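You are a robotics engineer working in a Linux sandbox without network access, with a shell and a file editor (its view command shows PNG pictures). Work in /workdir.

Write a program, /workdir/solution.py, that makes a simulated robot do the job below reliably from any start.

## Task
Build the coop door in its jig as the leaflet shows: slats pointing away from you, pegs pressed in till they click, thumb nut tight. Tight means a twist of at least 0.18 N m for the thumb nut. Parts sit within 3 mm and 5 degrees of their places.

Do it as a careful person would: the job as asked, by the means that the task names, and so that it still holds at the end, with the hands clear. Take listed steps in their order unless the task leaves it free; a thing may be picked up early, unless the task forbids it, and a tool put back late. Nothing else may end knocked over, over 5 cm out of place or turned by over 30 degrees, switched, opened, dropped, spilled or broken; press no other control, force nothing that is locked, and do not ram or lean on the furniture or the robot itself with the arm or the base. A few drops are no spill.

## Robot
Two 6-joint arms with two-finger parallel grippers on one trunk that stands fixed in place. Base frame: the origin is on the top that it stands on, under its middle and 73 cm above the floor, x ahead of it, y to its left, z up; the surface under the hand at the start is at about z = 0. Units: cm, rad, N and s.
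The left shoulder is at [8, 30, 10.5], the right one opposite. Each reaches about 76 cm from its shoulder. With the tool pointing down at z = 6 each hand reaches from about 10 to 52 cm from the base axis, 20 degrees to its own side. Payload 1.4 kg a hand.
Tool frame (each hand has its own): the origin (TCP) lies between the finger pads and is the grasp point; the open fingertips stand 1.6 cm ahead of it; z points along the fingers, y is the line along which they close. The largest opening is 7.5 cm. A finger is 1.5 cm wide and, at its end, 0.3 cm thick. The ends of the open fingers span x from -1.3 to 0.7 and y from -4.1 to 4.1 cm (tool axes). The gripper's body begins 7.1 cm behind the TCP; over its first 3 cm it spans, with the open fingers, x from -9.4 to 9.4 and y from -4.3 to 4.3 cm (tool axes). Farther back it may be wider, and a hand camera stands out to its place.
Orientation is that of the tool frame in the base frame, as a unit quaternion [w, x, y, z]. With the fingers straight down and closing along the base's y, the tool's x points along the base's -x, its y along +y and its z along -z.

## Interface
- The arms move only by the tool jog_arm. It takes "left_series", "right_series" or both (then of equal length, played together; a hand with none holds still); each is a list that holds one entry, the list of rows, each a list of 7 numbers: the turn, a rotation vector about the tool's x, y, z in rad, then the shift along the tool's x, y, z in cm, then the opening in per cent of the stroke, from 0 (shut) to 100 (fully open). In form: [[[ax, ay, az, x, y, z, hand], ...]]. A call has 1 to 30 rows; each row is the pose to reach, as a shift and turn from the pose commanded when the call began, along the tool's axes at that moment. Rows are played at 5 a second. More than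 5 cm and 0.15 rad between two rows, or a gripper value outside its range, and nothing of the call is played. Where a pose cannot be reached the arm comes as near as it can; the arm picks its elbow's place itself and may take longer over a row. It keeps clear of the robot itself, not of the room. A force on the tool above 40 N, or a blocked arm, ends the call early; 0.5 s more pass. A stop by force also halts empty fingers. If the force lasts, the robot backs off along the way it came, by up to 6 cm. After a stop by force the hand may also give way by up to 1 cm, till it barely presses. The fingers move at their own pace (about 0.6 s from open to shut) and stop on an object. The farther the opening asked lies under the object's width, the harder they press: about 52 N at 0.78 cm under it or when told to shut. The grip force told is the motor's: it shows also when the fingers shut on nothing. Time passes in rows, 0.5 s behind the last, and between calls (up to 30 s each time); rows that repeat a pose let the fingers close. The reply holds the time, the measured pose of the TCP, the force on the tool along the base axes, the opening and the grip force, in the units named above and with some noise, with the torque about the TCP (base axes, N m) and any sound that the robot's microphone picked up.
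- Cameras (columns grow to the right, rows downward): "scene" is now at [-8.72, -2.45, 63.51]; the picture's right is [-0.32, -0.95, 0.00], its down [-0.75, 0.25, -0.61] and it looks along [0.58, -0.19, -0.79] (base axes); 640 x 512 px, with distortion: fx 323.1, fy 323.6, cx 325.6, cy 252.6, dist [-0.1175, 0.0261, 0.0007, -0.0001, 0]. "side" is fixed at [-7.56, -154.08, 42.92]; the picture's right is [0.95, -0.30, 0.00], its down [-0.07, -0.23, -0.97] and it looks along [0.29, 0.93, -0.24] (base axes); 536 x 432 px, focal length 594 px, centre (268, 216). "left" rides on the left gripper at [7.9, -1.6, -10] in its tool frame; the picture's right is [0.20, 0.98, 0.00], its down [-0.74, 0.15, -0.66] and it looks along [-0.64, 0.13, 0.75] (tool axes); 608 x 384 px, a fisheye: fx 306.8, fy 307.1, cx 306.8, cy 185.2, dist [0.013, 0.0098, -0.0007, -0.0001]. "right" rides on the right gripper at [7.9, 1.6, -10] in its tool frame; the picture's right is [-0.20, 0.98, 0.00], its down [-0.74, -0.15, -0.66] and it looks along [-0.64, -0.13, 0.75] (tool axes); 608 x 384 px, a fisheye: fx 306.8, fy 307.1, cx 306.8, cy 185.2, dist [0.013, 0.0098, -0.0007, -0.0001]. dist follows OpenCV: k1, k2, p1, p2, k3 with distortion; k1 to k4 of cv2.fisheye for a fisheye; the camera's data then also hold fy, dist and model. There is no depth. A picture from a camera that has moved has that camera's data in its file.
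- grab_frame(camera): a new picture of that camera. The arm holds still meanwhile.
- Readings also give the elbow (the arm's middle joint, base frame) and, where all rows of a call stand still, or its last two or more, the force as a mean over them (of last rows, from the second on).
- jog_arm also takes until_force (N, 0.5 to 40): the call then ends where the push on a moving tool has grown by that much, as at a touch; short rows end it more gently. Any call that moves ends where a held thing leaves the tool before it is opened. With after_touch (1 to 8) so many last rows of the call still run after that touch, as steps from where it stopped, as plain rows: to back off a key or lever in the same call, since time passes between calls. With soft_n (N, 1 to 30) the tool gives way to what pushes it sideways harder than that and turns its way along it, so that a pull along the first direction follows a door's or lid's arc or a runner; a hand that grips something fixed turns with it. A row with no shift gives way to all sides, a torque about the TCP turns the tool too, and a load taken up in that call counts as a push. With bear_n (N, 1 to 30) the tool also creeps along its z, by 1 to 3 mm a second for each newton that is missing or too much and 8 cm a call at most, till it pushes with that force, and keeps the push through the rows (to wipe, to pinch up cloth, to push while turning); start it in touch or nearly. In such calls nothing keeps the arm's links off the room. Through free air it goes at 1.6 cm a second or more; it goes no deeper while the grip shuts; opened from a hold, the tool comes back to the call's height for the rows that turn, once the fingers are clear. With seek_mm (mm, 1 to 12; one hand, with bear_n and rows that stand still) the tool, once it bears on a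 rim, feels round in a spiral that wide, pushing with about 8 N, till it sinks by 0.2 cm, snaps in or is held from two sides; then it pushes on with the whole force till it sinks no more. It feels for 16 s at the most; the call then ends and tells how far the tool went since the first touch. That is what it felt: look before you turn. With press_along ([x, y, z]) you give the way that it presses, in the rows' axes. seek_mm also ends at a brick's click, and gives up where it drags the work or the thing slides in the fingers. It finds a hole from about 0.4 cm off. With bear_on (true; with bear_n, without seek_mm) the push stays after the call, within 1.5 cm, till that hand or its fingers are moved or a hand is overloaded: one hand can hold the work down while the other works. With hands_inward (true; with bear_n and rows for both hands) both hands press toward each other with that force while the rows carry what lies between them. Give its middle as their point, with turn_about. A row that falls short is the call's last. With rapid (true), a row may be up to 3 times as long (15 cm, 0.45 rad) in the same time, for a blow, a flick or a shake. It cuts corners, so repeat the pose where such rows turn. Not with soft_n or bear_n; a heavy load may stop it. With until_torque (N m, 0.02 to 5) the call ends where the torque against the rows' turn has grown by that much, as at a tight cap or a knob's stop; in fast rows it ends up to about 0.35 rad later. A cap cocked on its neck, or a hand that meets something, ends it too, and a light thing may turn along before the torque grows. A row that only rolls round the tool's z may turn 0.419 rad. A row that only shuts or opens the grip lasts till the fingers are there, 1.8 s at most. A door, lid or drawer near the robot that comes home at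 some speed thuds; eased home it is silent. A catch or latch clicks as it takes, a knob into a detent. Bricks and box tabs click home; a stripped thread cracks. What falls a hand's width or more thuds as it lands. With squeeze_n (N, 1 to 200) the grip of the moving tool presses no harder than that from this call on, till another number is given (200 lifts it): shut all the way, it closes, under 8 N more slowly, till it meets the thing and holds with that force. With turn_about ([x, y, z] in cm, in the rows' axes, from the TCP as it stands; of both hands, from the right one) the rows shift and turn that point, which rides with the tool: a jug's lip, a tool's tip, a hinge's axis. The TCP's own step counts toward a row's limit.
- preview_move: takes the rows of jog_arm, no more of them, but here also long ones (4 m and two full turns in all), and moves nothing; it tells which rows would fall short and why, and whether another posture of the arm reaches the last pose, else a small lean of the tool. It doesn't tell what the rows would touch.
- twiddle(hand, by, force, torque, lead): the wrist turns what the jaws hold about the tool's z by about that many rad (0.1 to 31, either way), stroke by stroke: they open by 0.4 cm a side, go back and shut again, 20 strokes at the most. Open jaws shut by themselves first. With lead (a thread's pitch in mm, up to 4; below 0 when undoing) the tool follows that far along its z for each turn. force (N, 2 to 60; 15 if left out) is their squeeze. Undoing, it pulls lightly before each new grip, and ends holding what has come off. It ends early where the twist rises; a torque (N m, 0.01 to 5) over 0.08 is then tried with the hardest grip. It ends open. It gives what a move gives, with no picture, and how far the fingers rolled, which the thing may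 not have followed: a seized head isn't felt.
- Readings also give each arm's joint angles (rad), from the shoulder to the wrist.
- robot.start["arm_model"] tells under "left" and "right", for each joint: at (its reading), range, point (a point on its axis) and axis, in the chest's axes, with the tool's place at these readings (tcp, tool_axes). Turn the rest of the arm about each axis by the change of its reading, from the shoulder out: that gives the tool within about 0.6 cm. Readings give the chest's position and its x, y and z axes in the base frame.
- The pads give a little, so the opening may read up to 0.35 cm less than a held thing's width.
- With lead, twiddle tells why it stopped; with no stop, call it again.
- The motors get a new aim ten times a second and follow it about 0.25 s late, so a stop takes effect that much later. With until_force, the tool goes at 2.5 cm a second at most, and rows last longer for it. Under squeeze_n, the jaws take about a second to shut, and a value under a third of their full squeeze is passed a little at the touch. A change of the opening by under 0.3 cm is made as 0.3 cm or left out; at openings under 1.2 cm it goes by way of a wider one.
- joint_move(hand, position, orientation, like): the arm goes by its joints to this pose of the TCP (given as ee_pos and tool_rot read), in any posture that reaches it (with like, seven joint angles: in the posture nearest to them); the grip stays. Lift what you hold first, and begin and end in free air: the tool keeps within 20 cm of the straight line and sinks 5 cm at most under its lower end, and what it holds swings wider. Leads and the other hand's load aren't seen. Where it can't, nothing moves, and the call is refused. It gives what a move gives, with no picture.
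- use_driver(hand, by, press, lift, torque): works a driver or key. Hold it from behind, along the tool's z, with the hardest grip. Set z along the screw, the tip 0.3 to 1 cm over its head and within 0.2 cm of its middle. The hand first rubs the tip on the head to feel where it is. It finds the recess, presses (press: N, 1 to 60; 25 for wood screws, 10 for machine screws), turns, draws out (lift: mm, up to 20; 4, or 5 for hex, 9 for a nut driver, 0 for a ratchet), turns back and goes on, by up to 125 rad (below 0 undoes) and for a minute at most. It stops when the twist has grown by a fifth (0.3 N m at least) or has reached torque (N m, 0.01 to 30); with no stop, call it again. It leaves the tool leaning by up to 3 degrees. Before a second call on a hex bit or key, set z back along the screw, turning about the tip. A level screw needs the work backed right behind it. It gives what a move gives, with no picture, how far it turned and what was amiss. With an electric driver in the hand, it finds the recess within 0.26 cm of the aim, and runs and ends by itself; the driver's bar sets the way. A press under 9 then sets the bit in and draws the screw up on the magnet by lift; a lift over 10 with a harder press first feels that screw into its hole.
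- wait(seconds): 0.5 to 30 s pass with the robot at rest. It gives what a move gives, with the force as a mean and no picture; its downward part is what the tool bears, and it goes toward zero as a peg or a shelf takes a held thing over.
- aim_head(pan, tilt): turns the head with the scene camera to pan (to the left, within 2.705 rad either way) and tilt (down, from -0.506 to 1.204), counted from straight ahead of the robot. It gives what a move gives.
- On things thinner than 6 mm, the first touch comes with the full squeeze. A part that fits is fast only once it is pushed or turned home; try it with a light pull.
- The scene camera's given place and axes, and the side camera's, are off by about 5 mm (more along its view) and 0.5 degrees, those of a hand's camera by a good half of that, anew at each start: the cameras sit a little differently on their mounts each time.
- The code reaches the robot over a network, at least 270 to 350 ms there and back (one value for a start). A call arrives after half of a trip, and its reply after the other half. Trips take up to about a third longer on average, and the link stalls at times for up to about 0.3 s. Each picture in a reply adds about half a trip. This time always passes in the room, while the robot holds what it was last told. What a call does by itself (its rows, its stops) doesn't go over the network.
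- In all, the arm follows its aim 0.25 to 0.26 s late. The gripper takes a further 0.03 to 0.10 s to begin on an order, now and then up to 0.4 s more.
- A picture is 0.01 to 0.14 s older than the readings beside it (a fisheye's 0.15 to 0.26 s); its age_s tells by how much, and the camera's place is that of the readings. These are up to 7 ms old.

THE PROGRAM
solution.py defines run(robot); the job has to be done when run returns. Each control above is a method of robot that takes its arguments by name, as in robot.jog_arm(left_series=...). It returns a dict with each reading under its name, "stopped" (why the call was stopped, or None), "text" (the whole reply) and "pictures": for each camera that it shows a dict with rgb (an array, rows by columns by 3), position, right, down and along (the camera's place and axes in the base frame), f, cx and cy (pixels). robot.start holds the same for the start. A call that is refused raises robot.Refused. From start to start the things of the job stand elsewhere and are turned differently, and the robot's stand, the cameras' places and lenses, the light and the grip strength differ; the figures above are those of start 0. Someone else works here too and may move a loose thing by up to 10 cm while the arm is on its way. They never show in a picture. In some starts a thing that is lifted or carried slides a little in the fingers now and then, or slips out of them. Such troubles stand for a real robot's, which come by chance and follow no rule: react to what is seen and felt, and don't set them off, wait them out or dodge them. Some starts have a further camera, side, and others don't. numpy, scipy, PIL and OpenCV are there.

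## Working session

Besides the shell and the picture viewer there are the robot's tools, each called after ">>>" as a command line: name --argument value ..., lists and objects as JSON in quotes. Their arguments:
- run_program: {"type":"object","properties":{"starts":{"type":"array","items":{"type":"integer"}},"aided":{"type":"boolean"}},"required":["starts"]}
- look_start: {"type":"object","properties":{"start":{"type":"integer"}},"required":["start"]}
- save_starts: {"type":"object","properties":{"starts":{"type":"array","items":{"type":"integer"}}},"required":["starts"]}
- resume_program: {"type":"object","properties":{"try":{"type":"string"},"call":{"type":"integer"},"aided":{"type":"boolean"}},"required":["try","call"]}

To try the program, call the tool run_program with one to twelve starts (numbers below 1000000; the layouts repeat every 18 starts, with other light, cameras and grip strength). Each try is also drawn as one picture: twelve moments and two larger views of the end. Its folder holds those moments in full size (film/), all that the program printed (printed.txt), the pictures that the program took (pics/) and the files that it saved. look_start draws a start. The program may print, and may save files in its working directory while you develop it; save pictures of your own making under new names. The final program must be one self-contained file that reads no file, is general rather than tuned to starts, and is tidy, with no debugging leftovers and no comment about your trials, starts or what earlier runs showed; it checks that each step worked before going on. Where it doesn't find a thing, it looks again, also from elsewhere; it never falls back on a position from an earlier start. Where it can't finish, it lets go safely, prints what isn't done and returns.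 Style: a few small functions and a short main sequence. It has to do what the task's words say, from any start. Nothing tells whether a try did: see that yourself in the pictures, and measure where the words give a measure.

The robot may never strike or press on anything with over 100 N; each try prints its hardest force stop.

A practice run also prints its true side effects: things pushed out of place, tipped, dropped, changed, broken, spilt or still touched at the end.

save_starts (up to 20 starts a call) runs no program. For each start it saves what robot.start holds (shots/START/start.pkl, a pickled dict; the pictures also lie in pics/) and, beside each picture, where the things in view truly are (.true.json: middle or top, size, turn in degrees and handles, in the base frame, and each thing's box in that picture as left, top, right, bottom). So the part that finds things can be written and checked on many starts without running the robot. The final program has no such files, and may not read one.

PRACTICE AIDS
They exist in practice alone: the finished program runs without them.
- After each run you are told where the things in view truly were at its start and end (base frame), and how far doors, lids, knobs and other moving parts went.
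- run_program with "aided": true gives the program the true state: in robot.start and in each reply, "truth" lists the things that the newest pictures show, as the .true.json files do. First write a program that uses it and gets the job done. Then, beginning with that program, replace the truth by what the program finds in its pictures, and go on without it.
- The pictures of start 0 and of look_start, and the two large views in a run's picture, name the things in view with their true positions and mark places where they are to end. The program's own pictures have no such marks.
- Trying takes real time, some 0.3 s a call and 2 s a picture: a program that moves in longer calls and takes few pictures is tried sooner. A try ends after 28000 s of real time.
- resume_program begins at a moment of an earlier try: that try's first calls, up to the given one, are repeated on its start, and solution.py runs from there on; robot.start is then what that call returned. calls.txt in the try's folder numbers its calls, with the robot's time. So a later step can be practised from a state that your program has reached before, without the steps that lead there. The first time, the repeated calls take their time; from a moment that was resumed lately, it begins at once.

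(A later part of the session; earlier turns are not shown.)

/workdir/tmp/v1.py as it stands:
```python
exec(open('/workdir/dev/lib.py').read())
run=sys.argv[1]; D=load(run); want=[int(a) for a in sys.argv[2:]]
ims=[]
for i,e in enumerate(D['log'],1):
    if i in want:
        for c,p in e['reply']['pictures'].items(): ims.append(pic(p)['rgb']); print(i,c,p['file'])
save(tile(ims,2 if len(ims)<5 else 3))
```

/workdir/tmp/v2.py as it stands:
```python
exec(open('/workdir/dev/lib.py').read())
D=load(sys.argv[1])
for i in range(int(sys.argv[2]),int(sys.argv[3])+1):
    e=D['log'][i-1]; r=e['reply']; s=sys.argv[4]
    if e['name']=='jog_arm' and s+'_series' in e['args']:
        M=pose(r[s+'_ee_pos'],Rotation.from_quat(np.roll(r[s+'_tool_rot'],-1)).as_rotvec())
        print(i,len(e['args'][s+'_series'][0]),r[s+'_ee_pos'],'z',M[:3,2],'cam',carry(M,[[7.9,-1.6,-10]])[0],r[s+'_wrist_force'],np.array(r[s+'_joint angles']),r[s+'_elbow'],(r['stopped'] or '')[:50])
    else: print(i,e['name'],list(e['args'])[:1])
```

```bash
cd /workdir; cut -c1-200 runs/018_start9/out.txt | head -120
```

```text
[0] STEP survey
[25]    calib left 55 [0.46 0.67] [ 0.05  0.07 -0.04 -0.75 -0.66 -1.  ] [-1.4  -0.42 -0.1 ]
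[78]    calib right 122 [0.32 0.58] [ 0.13  0.35  0.38  1.45 -0.31  0.76] [-0.42  0.02 -0.43]
[78] frame [ 35.62 -18.75] ['slat', 'slat', 'slat', 'slat', 'peg', 'peg', 'lock', 'peg', 'peg', 'peg', 'peg', 'peg', 'peg', 'tton']
[79] survey []
[79] STEP brace
[93]    take brace [ 26.66 -42.     0.  ] 172 off [-0.08  0.   -0.03] width 3.12
[94]    hold brace shown 0.44 agreed 0.85 [-0.   -0.06  0.13 -0.15 -0.07  0.15]
[97]    hold brace shown 0.43 agreed 0.58 [-0.    0.61 -0.07 -0.25 -0.01  0.11]
[99]    glide [-0.55  0.77  0.13] [-0.1  -2.7   0.12] F [2.4, 4.2, 2.7] [-0.16, 0.0, -0.03] 3.12
[101]    glide [-0.46  0.7   0.29] [-0.38 -2.45  0.07] F [3.5, 5.8, 7.6] [-0.21, -0.01, -0.02] 3.12
[102]    glide [-0.22  0.32  0.75] [-0.35 -1.32  0.31] F [-4.9, -0.6, 18.8] [-0.05, 0.08, -0.04] 3.12
[103]    glide [ 0.14  0.07 -0.12] [-0.09 -0.14  0.36] F [0.8, -0.3, -2.8] [0.03, -0.02, 0.0] 3.12
[105]    hold brace shown 0.44 agreed 0.40 [ 0.   -0.31 -0.06  0.11 -0.02  0.13]
[108]    glide [-0.6   0.82  0.04] [-0.06 -2.38 -0.14] F [4.0, 5.7, 0.5] [-0.02, 0.03, -0.02] 3.12
[110]    glide [-0.48  0.71  0.27] [-0.43 -2.09  0.18] F [2.6, 2.4, 7.1] [0.04, 0.17, -0.03] 3.12
[111]    glide [-0.22  0.31  0.73] [-0.21 -1.11  0.29] F [-3.2, -0.6, 17.4] [0.0, 0.13, -0.03] 3.12
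[112]    glide [ 0.05  0.   -0.24] [0.25 0.19 0.3 ] F [1.4, -0.4, -3.9] [0.03, -0.02, 0.05] 3.12
[114]    hold brace shown 0.44 agreed 0.53 [ 0.   -1.02 -0.1  -0.04 -0.01  0.14]
[117]    glide [-0.45  0.82  0.11] [-0.27 -2.6  -0.47] F [1.6, 6.8, 2.4] [-0.17, -0.27, -0.11] 3.12
[119]    glide [-0.46  0.72  0.22] [-0.29 -2.13  0.06] F [-0.1, 1.0, 3.4] [0.08, 0.15, -0.02] 3.12
[120]    glide [-0.19  0.32  0.72] [-0.38 -0.8   0.26] F [-3.5, -1.0, 15.8] [-0.08, -0.05, 0.06] 3.12
[121]    glide [ 0.05  0.02 -0.28] [0.15 0.13 0.32] F [1.0, -0.1, -4.4] [0.0, -0.07, 0.04] 3.12
[121]    LOST ['    return step(bench, *args)', '  File "solution.py", line 1231, in fit_brace']
[124]   [124] jog_arm stopped: stopped in row 4 (right hand): the force on the tool passed its limit at 51 N (the readings are from after the stop); the commanded pose is now the measured one
[193] TROUBLE brace no brace is to be found
[194] brace []
[194] STEP slat 1
[202]    take slat [35.14  5.61  0.  ] 3 off [0.01 0.22 0.29] width 4.71
[203]    hold slat shown 0.65 agreed 0.89 [ 0.    0.34 -1.   -0.04 -0.08 -0.04]
[207]    hold slat shown 0.65 agreed 0.86 [ 0.    0.71 -1.06 -0.11 -0.07  0.02]
[210]    glide [ 0.38 -0.07  0.2 ] [-0.05 -0.62 -0.22] F [0.2, -0.7, -2.0] [0.01, -0.04, -0.03] 4.71
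[212]    glide [ 0.39 -0.04  0.25] [ 0.18 -0.73 -0.19] F [-1.4, -0.3, -2.2] [0.06, -0.03, -0.06] 4.71
[213]    glide [ 0.21 -0.1   0.12] [ 0.21 -0.39 -0.42] F [-0.3, 0.3, 0.4] [0.0, 0.03, -0.09] 4.71
[217]    inspect slat shown 0.96 agreed 0.83 [ 0.    0.    0.34  0.05 -0.03  0.  ]
[218] slat 1 [(' slat', [37.1, -28.3, 4.0], -90.0, 0)]
[218] STEP slat 2
[225]    take slat [26.91 13.37  0.  ] -1 off [-0.02 -0.02 -0.01] width 4.73
[226]    hold slat shown 0.50 agreed 0.84 [-0.   -0.25  0.29  0.06  0.01  0.24]
[230]    hold slat shown 0.53 agreed 0.98 [-0.   -0.02  0.25  0.01  0.02  0.29]
[234]    glide [ 0.38 -0.    0.08] [-0.09 -0.69 -0.11] F [-3.6, -1.5, -1.9] [-0.03, -0.04, -0.01] 4.73
[236]    glide [0.39 0.   0.23] [-0.08 -0.93 -0.22] F [2.4, 1.5, 4.0] [-0.08, 0.12, -0.02] 4.73
[237]    glide [ 0.3  -0.02  0.12] [-0.08 -0.69 -0.11] F [-5.0, -1.2, -1.3] [-0.02, -0.17, -0.02] 4.73
[241]    inspect slat shown 1.00 agreed 0.61 [ 0.    0.    0.08  0.18 -0.07  0.  ]
[242] slat 2 [(' slat', [37.1, -28.3, 4.0], -90.0, 0), (' slat', [37.2, -22.2, 4.0], -90.0, 0)]
[242] STEP slat 3
[250]    take slat [48.25 20.72  0.  ] 0 off [ 0.14 -0.01 -0.  ] width 4.71
[251]    hold slat shown 0.57 agreed 0.98 [-0.    0.08  0.19  0.05  0.06  0.02]
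[263]    take slat [27.08  8.11  0.  ] 0 off [-0.04 -0.07  0.04] width 4.73
[264]    hold slat shown 0.53 agreed 0.97 [ 0.   -0.02  0.1   0.05  0.    0.04]
[267]    hold slat shown 0.52 agreed 0.96 [-0.    0.1   0.1   0.01  0.01  0.08]
[271]    glide [0.33 0.03 0.09] [ 0.05 -0.7  -0.07] F [0.6, -0.7, -1.2] [-0.01, -0.01, 0.04] 4.73
[273]    glide [ 0.4  -0.    0.21] [-0.04 -0.71 -0.31] F [0.0, 0.9, 3.2] [-0.12, 0.0, 0.0] 4.73
[274]    glide [0.2  0.02 0.1 ] [-0.05 -0.36 -0.2 ] F [-2.5, -0.8, -1.6] [0.02, -0.03, -0.04] 4.73
[278]    inspect slat shown 1.00 agreed 0.45 [ 0.    0.   -0.13  0.14 -0.07  0.  ]
[279] slat 3 [(' slat', [37.1, -28.3, 4.0], -90.0, 0), (' slat', [37.2, -22.2, 4.0], -90.0, 0), (' slat', [37.2, -15.9, 4.0], -90.0, 0)]
[279] STEP slat 4
[286]    take slat [36.52 32.93  0.  ] 165 off [0.02 0.05 0.1 ] width 4.73
[287]    hold slat shown 0.53 agreed 0.65 [-0.   -0.1  -0.07  0.19 -0.06  0.02]
[300]    take slat [24.1   9.84  0.  ] 20 off [0.06 0.27 0.16] width 4.73
[301]    hold slat shown 0.61 agreed 0.93 [ 0.    0.1  -0.51  0.03 -0.03  0.1 ]
[304]    hold slat shown 0.63 agreed 0.94 [-0.    0.34 -0.65 -0.03 -0.04  0.17]
[308]    glide [0.34 0.01 0.01] [ 0.04 -0.87 -0.3 ] F [-0.1, 0.2, -1.8] [-0.02, -0.06, -0.02] 4.73
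[310]    glide [0.28 0.11 0.21] [ 0.14 -1.21 -0.16] F [0.7, -1.9, 3.0] [0.1, -0.02, -0.02] 4.73
[311]    glide [0.08 0.01 0.11] [-0.07 -0.63 -0.32] F [1.0, -0.5, 1.9] [0.0, -0.01, -0.03] 4.73
[316]    inspect slat shown 1.00 agreed 0.60 [ 0.    0.    0.04  0.01 -0.06  0.  ]
[317] slat 4 [(' slat', [37.1, -28.3, 4.0], -90.0, 0), (' slat', [37.2, -22.2, 4.0], -90.0, 0), (' slat', [37.2, -15.9, 4.0], -90.0, 0), (' slat', [37.0, -9.7, 4.0], -90.0, 0)]
[317] STEP peg 1
[323]    take peg [ 13.35 -54.68   0.  ] -94 off [ 0.05 -0.06 -0.07] width 1.43
[327]    hold peg shown 0.43 agreed 0.53 [ 0.   -0.    0.    0.   -0.02 -0.16]
[327]    hole [0.03 0.05 0.  ]
[329]    glide [0.09 0.01 0.08] [-0.12  0.    0.32] F [-1.1, -0.3, -0.1] [0.0, 0.0, 0.03] 1.43
[331]    glide [0.07 0.01 0.18] [0.02 0.36 0.21] F [-4.5, 2.1, -0.3] [0.04, -0.02, -0.01] 1.43
[337]    press 0.0 [-0.17  0.06  0.67] [3.7, -1.2, 10.5] 
[338]    press 0.3 [-0.17  0.02  0.6 ] [3.1, -2.0, 13.5] 
[339]    press 0.6 [-0.19  0.05  0.47] [-4.4, -1.7, 12.1] 
[340]    press 0.9 [-0.18  0.04  0.07] [-1.8, -2.6, 12.2] 
[341]    press 1.2 [-0.2   0.05 -0.17] [-2.3, -2.8, 12.7] snap
[342]    press 1.5 [-0.23  0.04 -0.32] [0.9, -3.7, 18.4] snap
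[344] peg 1 [('n peg', [46.5, -28.4, 4.0], -112.0, 1)]
[344] STEP peg 2
[355]    take peg [ 13.08 -60.99   0.  ] -115 off [0.06 0.06 0.04] width 1.46
[359]    hold peg shown 0.41 agreed 0.89 [ 0.    0.    0.    0.   -0.   -0.06]
[359]    hole [ 0.15 -0.1  -0.  ]
[362]    glide [ 0.09 -0.    0.21] [ 0.06  0.59 -0.05] F [-4.5, 1.6, -0.8] [0.08, -0.03, 0.03] 1.46
[364]    glide [0.02 0.1  0.24] [-0.06  0.62 -0.26] F [-2.6, 1.2, 0.5] [0.0, 0.0, 0.0] 1.43
[370]    press 0.0 [-0.31 -0.02  0.5 ] [3.8, -1.1, 11.6] 
[371]    press 0.3 [-0.31 -0.    0.29] [1.5, -1.9, 10.4] 
[372]    press 0.6 [-0.32 -0.   -0.03] [-0.6, -2.2, 10.2] 
[373]    press 0.9 [-0.31 -0.02 -0.26] [0.8, -1.8, 11.9] snap
[374]    press 1.2 [-0.32 -0.04 -0.35] [2.1, -3.9, 17.9] snap
[376] peg 2 [('n peg', [46.5, -28.4, 4.0], -112.0, 0), ('n peg', [46.5, -22.1, 4.0], -115.0, 1)]
[376] STEP peg 3
[385]    take peg [ 41.43 -49.68   0.  ] -83 off [-0.02 -0.03 -0.03] width 1.46
[397]    take peg [ 36.87 -44.27   0.  ] 5 off [-0.03 -0.05 -0.05] width 1.46
[401]    hold peg shown 0.41 agreed 0.61 [-0.   -0.   -0.    0.   -0.01 -0.15]
[401]    hole [0.03 0.05 0.  ]
[404]    glide [0.14 0.09 0.21] [ 0.03  0.15 -0.29] F [-4.6, -4.3, -1.4] [0.01, -0.07, 0.0] 1.46
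[406]    glide [ 0.08 -0.16  0.51] [-0.04  1.03  0.06] F [-4.7, -3.6, 1.0] [-0.06, -0.03, -0.04] 1.46
[412]    press 0.0 [-0.1  -0.22  0.59] [2.0, 3.9, 12.7] 
[413]    press 0.3 [-0.09 -0.21  0.5 ] [0.7, 2.8, 15.3] 
[414]    press 0.6 [-0.11 -0.17  0.36] [-3.3, 0.7, 15.6] 
[415]    press 0.9 [-0.11 -0.18 -0.09] [-2.7, 1.9, 15.2] 
[416]    press 1.2 [-0.13 -0.18 -0.33] [0.3, 2.0, 16.6] snap
[417]    press 1.5 [-0.12 -0.18 -0.41] [-3.1, 2.9, 18.7] snap
[419] peg 3 [('n peg', [46.5, -16.0, 4.0], 119.0, 1), ('n peg', [46.5, -28.4, 4.0], -112.0, 0), ('n peg', [46.5, -22.2, 4.0], -115.0, 0)]
[419] STEP peg 4
[427]    take peg [ 37.39 -51.34   0.  ] 67 off [ 0.1  -0.02  0.19] width 1.46
[438]    take peg [ 36.26 -51.12   0.  ] -35 off [-0.04  0.07 -0.12] width 1.46
[442]    hold peg shown 0.41 agreed 0.56 [ 0.    0.    0.    0.   -0.01 -0.09]
[442]    hole [-0.08 -0.04 -0.  ]
[444]    glide [0.12 0.03 0.08] [-0.21  0.23 -0.11] F [0.3, 1.0, -0.1] [-0.04, -0.05, -0.04] 1.46
[446]    glide [ 0.22 -0.19  0.58] [-0.5   1.93 -0.11] F [-1.2, 2.3, 1.5] [0.01, -0.01, -0.02] 1.46
[452]    press 0.0 [-0.21  0.09  0.65] [4.0, 0.6, 11.9] 
[453]    press 0.3 [-0.22  0.08  0.55] [-5.8, -3.5, 9.4] 
[454]    press 0.6 [-0.27  0.1   0.48] [2.1, -0.3, 16.4] 
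[455]    press 0.9 [-0.28  0.13  0.34] [0.6, -2.0, 17.9] 
[456]    press 1.2 [-0.25  0.12 -0.1 ] [-4.4, -4.1, 13.6] 
[457]    press 1.5 [-0.27  0.13 -0.38] [1.3, -3.6, 18.2] snap
[458]    press 1.8 [-0.26  0.1  -0.43] [-2.9, -4.9, 18.5] snap
```

View /workdir/runs/018_start9/film.png

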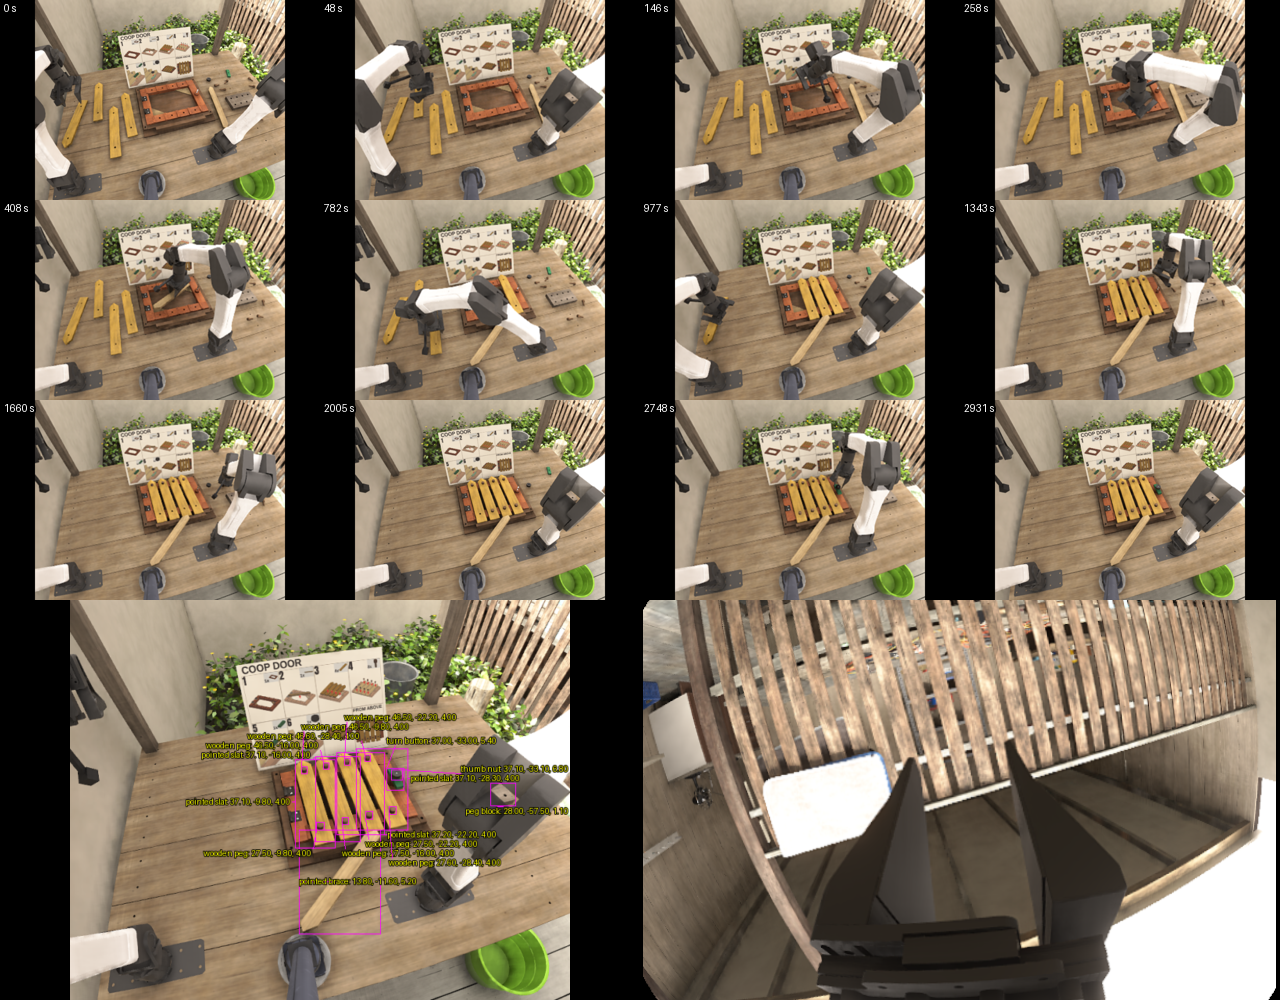

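```bash
cd /workdir; for s in 1 5 7; do echo == $s; sed -n '/STEP survey/,/STEP slat 1/p' runs/018_start$s/out.txt | cut -c1-170; done; python3 tmp/v2.py 018_start9 120 131 right | cut -c1-200; python3 tmp/v1.py 018_start9 94 97 105 114; ls runs/018_start9/film
```

```text
== 1
[0] STEP survey
[25]    calib left 47 [0.21 0.48] [ 0.19  0.34  0.43 -0.52  1.23  0.23] [-0.3  -0.79  0.1 ]
[78]    calib right 111 [0.53 0.94] [0.52 0.37 0.04 1.93 1.16 3.32] [ 0.23 -0.34 -0.52]
[78] frame [ 36.38 -19.12] ['slat', 'slat', 'slat', 'slat', 'peg', 'peg', 'peg', 'peg', 'lock', ' nut', 'peg', 'peg', 'peg', 'peg', 'tton']
[79] survey []
[79] STEP brace
[95]    take brace [ 27.33 -41.6    0.  ] 2 off [ 0.18  0.01 -0.01] width 3.11
[96]    hold brace shown 0.42 agreed 0.91 [ 0.    0.05 -0.02 -0.27  0.06  0.14]
[99]    hold brace shown 0.42 agreed 0.72 [ 0.    0.13 -0.14  0.21  0.03  0.1 ]
[102]    glide [-0.34  0.58  0.23] [-0.08  1.79 -0.27] F [1.7, 3.9, 2.5] [-0.23, -0.1, -0.11] 3.11
[104]    glide [-0.39  0.5   0.27] [-0.02  1.45  0.  ] F [-4.8, 0.6, 3.2] [-0.02, -0.02, -0.01] 3.11
[105]    glide [-0.12  0.07  0.75] [0.21 0.13 0.13] F [-4.2, -1.4, 14.8] [-0.26, -0.15, -0.05] 3.11
[106]    glide [ 0.08  0.06 -0.13] [ 0.15 -0.43  0.37] F [0.8, -0.7, -3.7] [0.01, -0.07, 0.05] 3.11
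[108]    hold brace shown 0.42 agreed 0.44 [-0.    2.43  0.02 -0.32  0.04  0.19]
[111]    glide [-0.45  0.56  0.19] [-0.05  1.85  0.1 ] F [-5.8, -0.7, -1.4] [0.05, -0.03, -0.04] 3.11
[113]    glide [-0.38  0.47  0.03] [-0.24  1.85 -0.13] F [-3.0, 3.2, 1.0] [-0.25, -0.17, -0.09] 3.11
[114]    glide [-0.11  0.17  0.1 ] [-0.17  0.97  0.12] F [1.2, 0.5, 1.3] [0.15, 0.11, -0.07] 3.11
[119]    inspect brace shown 1.00 agreed 0.75 [-0.   -1.54 -0.42 -0.21  0.02 -0.01]
[120] brace [('brace', [37.0, -19.2, 2.5], 122.0, 0)]
[120] STEP slat 1
== 5
[0] STEP survey
[25]    calib left 41 [0.25 0.76] [ 0.25  0.05 -0.26 -2.32  2.2  -0.56] [-0.41  0.07 -0.02]
[78]    calib right 108 [0.35 0.9 ] [-0.34 -0.03 -0.    1.22 -0.96 -2.  ] [ 1.07  0.37 -0.26]
[78] frame [ 37.5  -18.75] ['slat', 'slat', 'slat', 'slat', 'peg', 'peg', 'peg', 'lock', 'peg', 'peg', 'peg', 'peg', 'peg', 'tton']
[79] survey []
[79] STEP brace
[92]    take brace [ 30.91 -41.71   0.  ] 2 off [0.04 0.01 0.01] width 3.12
[93]    hold brace shown 0.43 agreed 0.26 [ 0.    0.02 -0.47 -0.03  0.04  0.08]
[95]    LOST ['    held = pick(bench, thing, plan)', '  File "solution.py", line 1087, in pick']
[101]    take brace [ 30.9  -41.88   0.  ] 2 off [-0.02  0.01  0.03] width 3.12
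[102]    hold brace shown 0.42 agreed 0.65 [-0.    0.05 -0.02  0.12  0.06  0.13]
[105]    hold brace shown 0.45 agreed 0.48 [ 0.   -0.68 -0.11 -0.72  0.03 -0.07]
[108]    glide [-0.29  0.6   0.12] [ 0.04  2.16 -0.37] F [-6.1, -0.3, -1.1] [0.07, -0.22, -0.08] 3.12
[110]    glide [-0.45  0.41  0.51] [-0.08  1.67  0.49] F [-4.9, -0.5, 11.4] [-0.17, 0.05, -0.04] 3.12
[111]    glide [-0.31  0.04  0.92] [-0.02  0.32  0.57] F [-0.6, 0.2, 24.6] [-0.09, 0.37, 0.01] 3.12
[112]    glide [ 0.19 -0.14 -0.29] [-0.25 -0.3   0.06] F [1.0, 0.1, -2.6] [-0.04, -0.07, 0.02] 3.12
[114]    hold brace shown 0.42 agreed 0.67 [ 0.    0.82 -0.17 -0.37  0.02 -0.05]
[117]    glide [-0.3   0.59  0.19] [ 0.25  1.75 -0.33] F [-5.5, 0.2, -2.7] [0.16, -0.17, -0.17] 3.12
[119]    glide [-0.37  0.44  0.42] [-0.08  1.25  0.17] F [0.7, 1.9, 12.0] [-0.14, 0.11, -0.02] 3.12
[120]    glide [-0.12  0.06  0.9 ] [0.21 0.42 0.34] F [-4.1, -2.5, 21.9] [-0.06, 0.03, -0.08] 3.12
[121]    glide [ 0.14 -0.16 -0.16] [-0.36 -0.1   0.14] F [0.4, -0.5, -3.9] [-0.02, -0.08, 0.01] 3.12
[123]    hold brace shown 0.42 agreed 0.79 [-0.    0.71 -0.15 -0.65  0.02 -0.  ]
[125]    glide [-0.43  0.54  0.07] [ 0.05  1.8  -0.11] F [3.2, 5.3, 1.6] [-0.26, -0.1, -0.01] 3.12
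[127]    glide [-0.37  0.4   0.41] [0.15 1.37 0.01] F [0.7, 3.6, 12.3] [-0.28, -0.04, -0.05] 3.12
[128]    glide [-0.13  0.05  0.87] [0.44 0.27 0.22] F [-3.3, -0.2, 21.6] [-0.06, 0.09, -0.04] 3.12
[129]    glide [ 0.1  -0.11 -0.15] [-0.26 -0.56  0.17] F [1.0, -0.6, -4.4] [-0.07, -0.08, 0.06] 3.12
[129]    LOST ['    return step(bench, *args)', '  File "solution.py", line 1231, in fit_brace']
[140]    take brace [13.63 -9.44  0.  ] 100 off [-0.03  0.03  0.02] width 3.12
[141]    hold brace shown 0.41 agreed 0.43 [ 0.    0.03 -0.26  0.16  0.02  0.11]
[145]    hold brace shown 0.46 agreed 0.55 [ 0.    0.68 -0.68  0.73 -0.03  0.01]
[147]    glide [-0.31  0.64  0.05] [ 0.45  1.86 -0.29] F [-3.5, 1.5, -2.7] [0.18, -0.12, -0.11] 3.12
[149]    glide [-0.4   0.54  0.24] [0.16 1.77 0.26] F [0.0, 0.8, 5.2] [0.09, 0.18, 0.02] 3.12
[150]    glide [-0.15  0.07  0.7 ] [0.33 0.48 0.26] F [-4.9, -1.2, 20.5] [-0.13, -0.02, -0.07] 3.12
[151]    glide [ 0.11 -0.12 -0.32] [ 0.07 -0.5   0.33] F [0.6, -0.3, -3.7] [-0.04, -0.04, 0.04] 3.12
[153]    hold brace shown 0.44 agreed 0.69 [-0.    0.52 -0.03 -0.86  0.03 -0.08]
[156]    glide [-0.32  0.62  0.13] [ 0.08  1.8  -0.26] F [-4.3, 1.5, 0.5] [-0.06, -0.24, -0.12] 3.12
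[158]    glide [-0.41  0.48  0.5 ] [-0.03  1.67  0.13] F [-0.4, 2.9, 13.3] [-0.16, 0.08, -0.04] 3.12
[159]    glide [-0.2   0.12  0.89] [0.16 0.52 0.34] F [-3.0, -0.9, 24.4] [-0.06, 0.08, -0.02] 3.12
[160]    glide [ 0.09 -0.11 -0.26] [-0.26 -0.31  0.16] F [1.3, -1.0, -3.9] [-0.04, -0.07, 0.04] 3.12
[162]    hold brace shown 0.45 agreed 0.63 [-0.    0.49 -0.29 -0.26  0.   -0.11]
[164]    glide [-0.4   0.59  0.15] [ 0.2   2.27 -0.08] F [0.7, 2.3, 1.9] [-0.06, -0.01, 0.0] 3.12
[166]    glide [-0.4   0.56  0.47] [0.32 1.73 0.19] F [-5.1, -1.4, 9.9] [0.05, -0.05, -0.01] 3.12
[167]    glide [-0.17  0.05  0.9 ] [0.07 0.73 0.22] F [-3.3, -1.1, 22.5] [-0.07, 0.06, -0.01] 3.12
[168]    glide [ 0.17 -0.17 -0.21] [-0.24 -0.04  0.06] F [1.1, 0.4, -4.2] [-0.06, -0.07, 0.04] 3.12
[168]    LOST ['    return step(bench, *args)', '  File "solution.py", line 1231, in fit_brace']
[182]    take brace [13.37 -9.26  0.  ] 100 off [-0.01  0.04  0.05] width 3.12
[183]    hold brace shown 0.43 agreed 0.48 [-0.    0.04  0.08 -0.13 -0.01  0.09]
[187]    hold brace shown 0.44 agreed 0.59 [ 0.   -0.22 -0.25 -0.25  0.01 -0.11]
[189]    glide [-0.32  0.5   0.06] [ 0.16  1.6  -0.08] F [4.0, 3.1, 1.9] [-0.1, -0.01, -0.08] 3.12
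[191]    glide [-0.45  0.28  0.5 ] [-0.35  1.17  0.71] F [1.0, 1.5, 14.5] [-0.17, 0.17, 0.01] 3.12
[192]    glide [-0.22 -0.06  0.93] [-0.04  0.07  0.83] F [-3.3, -1.4, 23.8] [-0.15, 0.2, -0.02] 3.12
[193]    glide [ 0.07 -0.15 -0.21] [ 0.07 -0.5   0.33] F [0.5, -0.5, -3.9] [-0.02, -0.08, 0.05] 3.12
[195]    hold brace shown 0.45 agreed 0.74 [-0.    1.72 -0.42 -0.05  0.01 -0.09]
[197]    glide [-0.3   0.47  0.11] [0.09 1.45 0.01] F [-5.2, 1.6, -2.0] [0.01, 0.01, 0.01] 3.12
[199]    glide [-0.31  0.38  0.46] [0.32 1.23 0.3 ] F [1.4, 1.4, 12.2] [-0.06, 0.15, -0.05] 3.12
[200]    glide [-0.12  0.06  0.9 ] [ 0.56 -0.02  0.5 ] F [-4.1, -1.1, 22.0] [-0.05, 0.07, -0.07] 3.12
[201]    glide [ 0.19 -0.23 -0.17] [-0.15 -0.34  0.45] F [1.7, -1.0, -3.8] [-0.03, -0.08, 0.04] 3.12
[203]    hold brace shown 0.47 agreed 0.25 [ 0.    4.32 -1.41 -1.88 -0.03 -0.09]
[205]    glide [-0.39  0.48  0.05] [ 0.06  1.55 -0.1 ] F [0.6, 3.1, 0.3] [-0.03, -0.01, 0.03] 3.12
[207]    glide [-0.34  0.38  0.39] [0.21 1.28 0.02] F [1.9, 2.4, 11.7] [-0.01, 0.13, -0.04] 3.12
[208]    glide [-0.11  0.04  0.84] [0.28 0.06 0.3 ] F [-2.7, -0.7, 19.8] [-0.05, 0.05, 0.01] 3.12
[209]    glide [ 0.04 -0.16 -0.17] [-0.34 -0.35  0.04] F [0.7, -0.6, -4.1] [-0.01, -0.05, 0.06] 3.12
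[209]    LOST ['    return step(bench, *args)', '  File "solution.py", line 1231, in fit_brace']
[223]    take brace [13.34 -9.35  0.  ] 100 off [-0.   -0.01  0.02] width 3.12
[224]    hold brace shown 0.41 agreed 0.50 [0.   0.05 0.08 0.11 0.01 0.1 ]
[228]    hold brace shown 0.43 agreed 0.59 [ 0.    0.27 -0.45  0.34  0.    0.07]
[230]    glide [-0.31  0.62  0.1 ] [ 0.32  1.9  -0.47] F [-0.3, 2.1, -1.3] [0.08, -0.13, -0.06] 3.12
[232]    glide [-0.36  0.44  0.28] [-0.09  1.52  0.23] F [2.4, 3.7, 5.2] [-0.17, -0.02, -0.02] 3.12
[233]    glide [-0.13  0.16  0.74] [0.1  0.36 0.43] F [-4.6, -1.6, 13.8] [-0.09, -0.07, 0.1] 3.12
[234]    glide [ 0.17 -0.06 -0.15] [-0.17 -0.25  0.18] F [1.0, -1.9, -4.0] [-0.01, -0.07, 0.03] 3.12
[236]    hold brace shown 0.45 agreed 0.78 [-0.    2.96 -0.48  0.22 -0.01  0.12]
[238]    glide [-0.4   0.61  0.08] [ 0.2   1.85 -0.34] F [-4.7, -0.1, -2.2] [0.2, -0.09, -0.1] 3.12
[240]    glide [-0.3   0.45  0.13] [ 0.05  1.32 -0.01] F [-1.8, 3.6, 0.8] [-0.17, -0.03, -0.04] 3.12
[241]    glide [-0.11  0.15  0.15] [0.12 0.37 0.23] F [1.6, 0.4, 1.4] [-0.04, 0.06, -0.01] 3.12
[246]    inspect brace shown 1.00 agreed 0.68 [-0.   -0.85 -0.11 -0.09  0.08 -0.03]
[247] brace [('brace', [37.1, -19.2, 2.5], -58.0, 0)]
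[247] STEP slat 1
== 7
[0] STEP survey
[25]    calib left 69 [0.33 0.65] [ 0.19 -0.1  -0.22  3.87  0.71 -0.42] [ 2.35 -0.65 -0.77]
[78]    calib right 107 [0.41 0.96] [ 0.12  1.13 -1.08  1.49 -0.1   1.62] [ 0.89 -0.27 -0.59]
[78] frame [ 37.5  -19.12] ['slat', 'slat', 'slat', 'slat', ' nut', 'peg', 'lock', 'peg', 'tton', 'peg', 'peg', 'peg', 'peg', 'peg']
[79] survey []
[79] STEP brace
[96]    take brace [ 37.59 -44.02   0.  ] 4 off [ 0.02 -0.01 -0.  ] width 3.11
[97]    hold brace shown 0.44 agreed 0.80 [-0.    0.03 -0.22  0.61  0.06  0.12]
[100]    hold brace shown 0.45 agreed 0.53 [ 0.   -0.04 -0.3   0.67  0.04  0.16]
[103]    glide [-0.5   0.96  0.24] [ 0.4   2.33 -0.07] F [-8.1, 1.0, 1.2] [-0.07, -0.43, -0.19] 3.11
[105]    glide [-0.49  0.87  0.29] [0.64 2.22 0.08] F [-1.2, 2.1, 4.9] [-0.05, -0.01, -0.07] 3.11
[106]    glide [-0.26  0.47  0.75] [0.58 1.21 0.29] F [0.1, 1.6, 18.2] [-0.08, 0.1, -0.08] 3.11
[107]    glide [ 0.    0.09 -0.09] [-0.05 -0.16  0.49] F [0.9, -1.0, -3.9] [0.01, -0.04, 0.07] 3.11
[109]    hold brace shown 0.44 agreed 0.40 [-0.    1.86 -0.26  0.47  0.03  0.16]
[112]    glide [-0.57  0.92  0.26] [0.28 2.69 0.22] F [-3.0, 2.5, -0.7] [0.03, 0.0, -0.02] 3.11
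[114]    glide [-0.44  0.91  0.16] [ 0.48  2.52 -0.04] F [-3.3, 2.7, -1.2] [-0.02, -0.07, -0.13] 3.11
[115]    glide [-0.16  0.51  0.15] [ 0.57  1.31 -0.08] F [2.7, 0.9, 0.6] [0.04, 0.05, 0.06] 3.11
[120]    inspect brace shown 1.00 agreed 0.68 [ 0.   -1.99 -0.68 -0.17  0.06 -0.07]
[121] brace [('brace', [37.1, -19.2, 2.5], -58.0, 0)]
[121] STEP slat 1
120 20 [36.88, -18.47, 4.66] z [ 0.16 -0.19 -0.97] cam [ 29.84 -10.96  12.34] [-3.5, -1.0, 15.8] [0.35 0.21 0.   1.88 0.96 1.81 1.34] [13.21, -27.39, 36.3] 
121 12 [36.67, -18.04, 8.06] z [ 0.1  -0.11 -0.99] cam [ 30.12 -11.26  16.78] [1.0, -0.1, -4.4] [0.31 0.21 0.   1.75 1.12 1.71 1.3 ] [13.21, -27.7, 36.31] 
122 5 [36.74, -18.11, 11.66] z [ 0.1  -0.11 -0.99] cam [ 30.16 -11.34  20.37] [0.1, -0.4, -3.7] [0.31 0.2  0.   1.62 1.26 1.71 1.3 ] [12.89, -27.81, 36.41] 
123 12 [13.05, -10.17, 6.77] z [ 0.08 -0.21 -0.98] cam [ 5.84 -3.48 15.03] [4.9, 2.0, 10.3] [ 1.16 -0.13  0.    2.16  1.27  1.73  2.01] [5.4, -31.38, 36.71] 
124 23 [13.03, -10.18, 5.99] z [ 0.08 -0.2  -0.98] cam [ 5.79 -3.5  14.23] [-0.4, -2.6, -1.7] [ 1.17 -0.13  0.    2.2   1.24  1.73  2.02] [5.4, -31.38, 36.71] stopped in row 4 (right hand): the force 
125 5 [12.95, -10.21, 5.98] z [ 0.08 -0.2  -0.98] cam [ 5.69 -3.54 14.21] [1.4, -1.1, -1.0] [ 1.17 -0.13  0.    2.19  1.24  1.73  2.02] [5.4, -31.38, 36.71] 
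126 5 [12.98, -10.36, 9.43] z [ 0.08 -0.21 -0.97] cam [ 5.75 -3.64 17.65] [0.7, 0.1, -1.9] [ 1.17 -0.16  0.    2.08  1.39  1.73  2.02] [5.2, -32.0, 36.62] 
127 29 [17.12, -8.03, 10.51] z [-0.    0.03 -1.  ] cam [ 10.32 -12.57  20.41] [-0.1, -1.0, -0.6] [0.99 0.01 0.   1.89 1.22 1.55 0.62] [7.31, -27.99, 36.92] 
128 grab_frame ['camera']
129 30 [11.66, -9.17, 10.81] z [-0.01  0.05 -1.  ] cam [18.58 -5.39 20.95] [0.6, 2.9, 2.6] [ 1.48 -0.36  0.    2.19  1.26  1.55 -2.04] [5.31, -37.2, 35.2] 
130 14 [11.69, -9.3, 10.8] z [-0.01  0.05 -1.  ] cam [18.59 -5.5  20.95] [-1.2, -2.1, -0.6] [ 1.48 -0.35  0.    2.18  1.26  1.56 -2.02] [5.29, -37.1, 35.32] 
131 grab_frame ['camera']
94 right /workdir/runs/018_start9/pics/124_right.png
97 right /workdir/runs/018_start9/pics/127_right.png
105 right /workdir/runs/018_start9/pics/136_right.png
114 right /workdir/runs/018_start9/pics/147_right.png
00_0s.png
01_48s.png
02_146s.png
03_258s.png
04_408s.png
05_782s.png
06_977s.png
07_1343s.png
08_1660s.png
09_2005s.png
10_2748s.png
11_2931s.png
```

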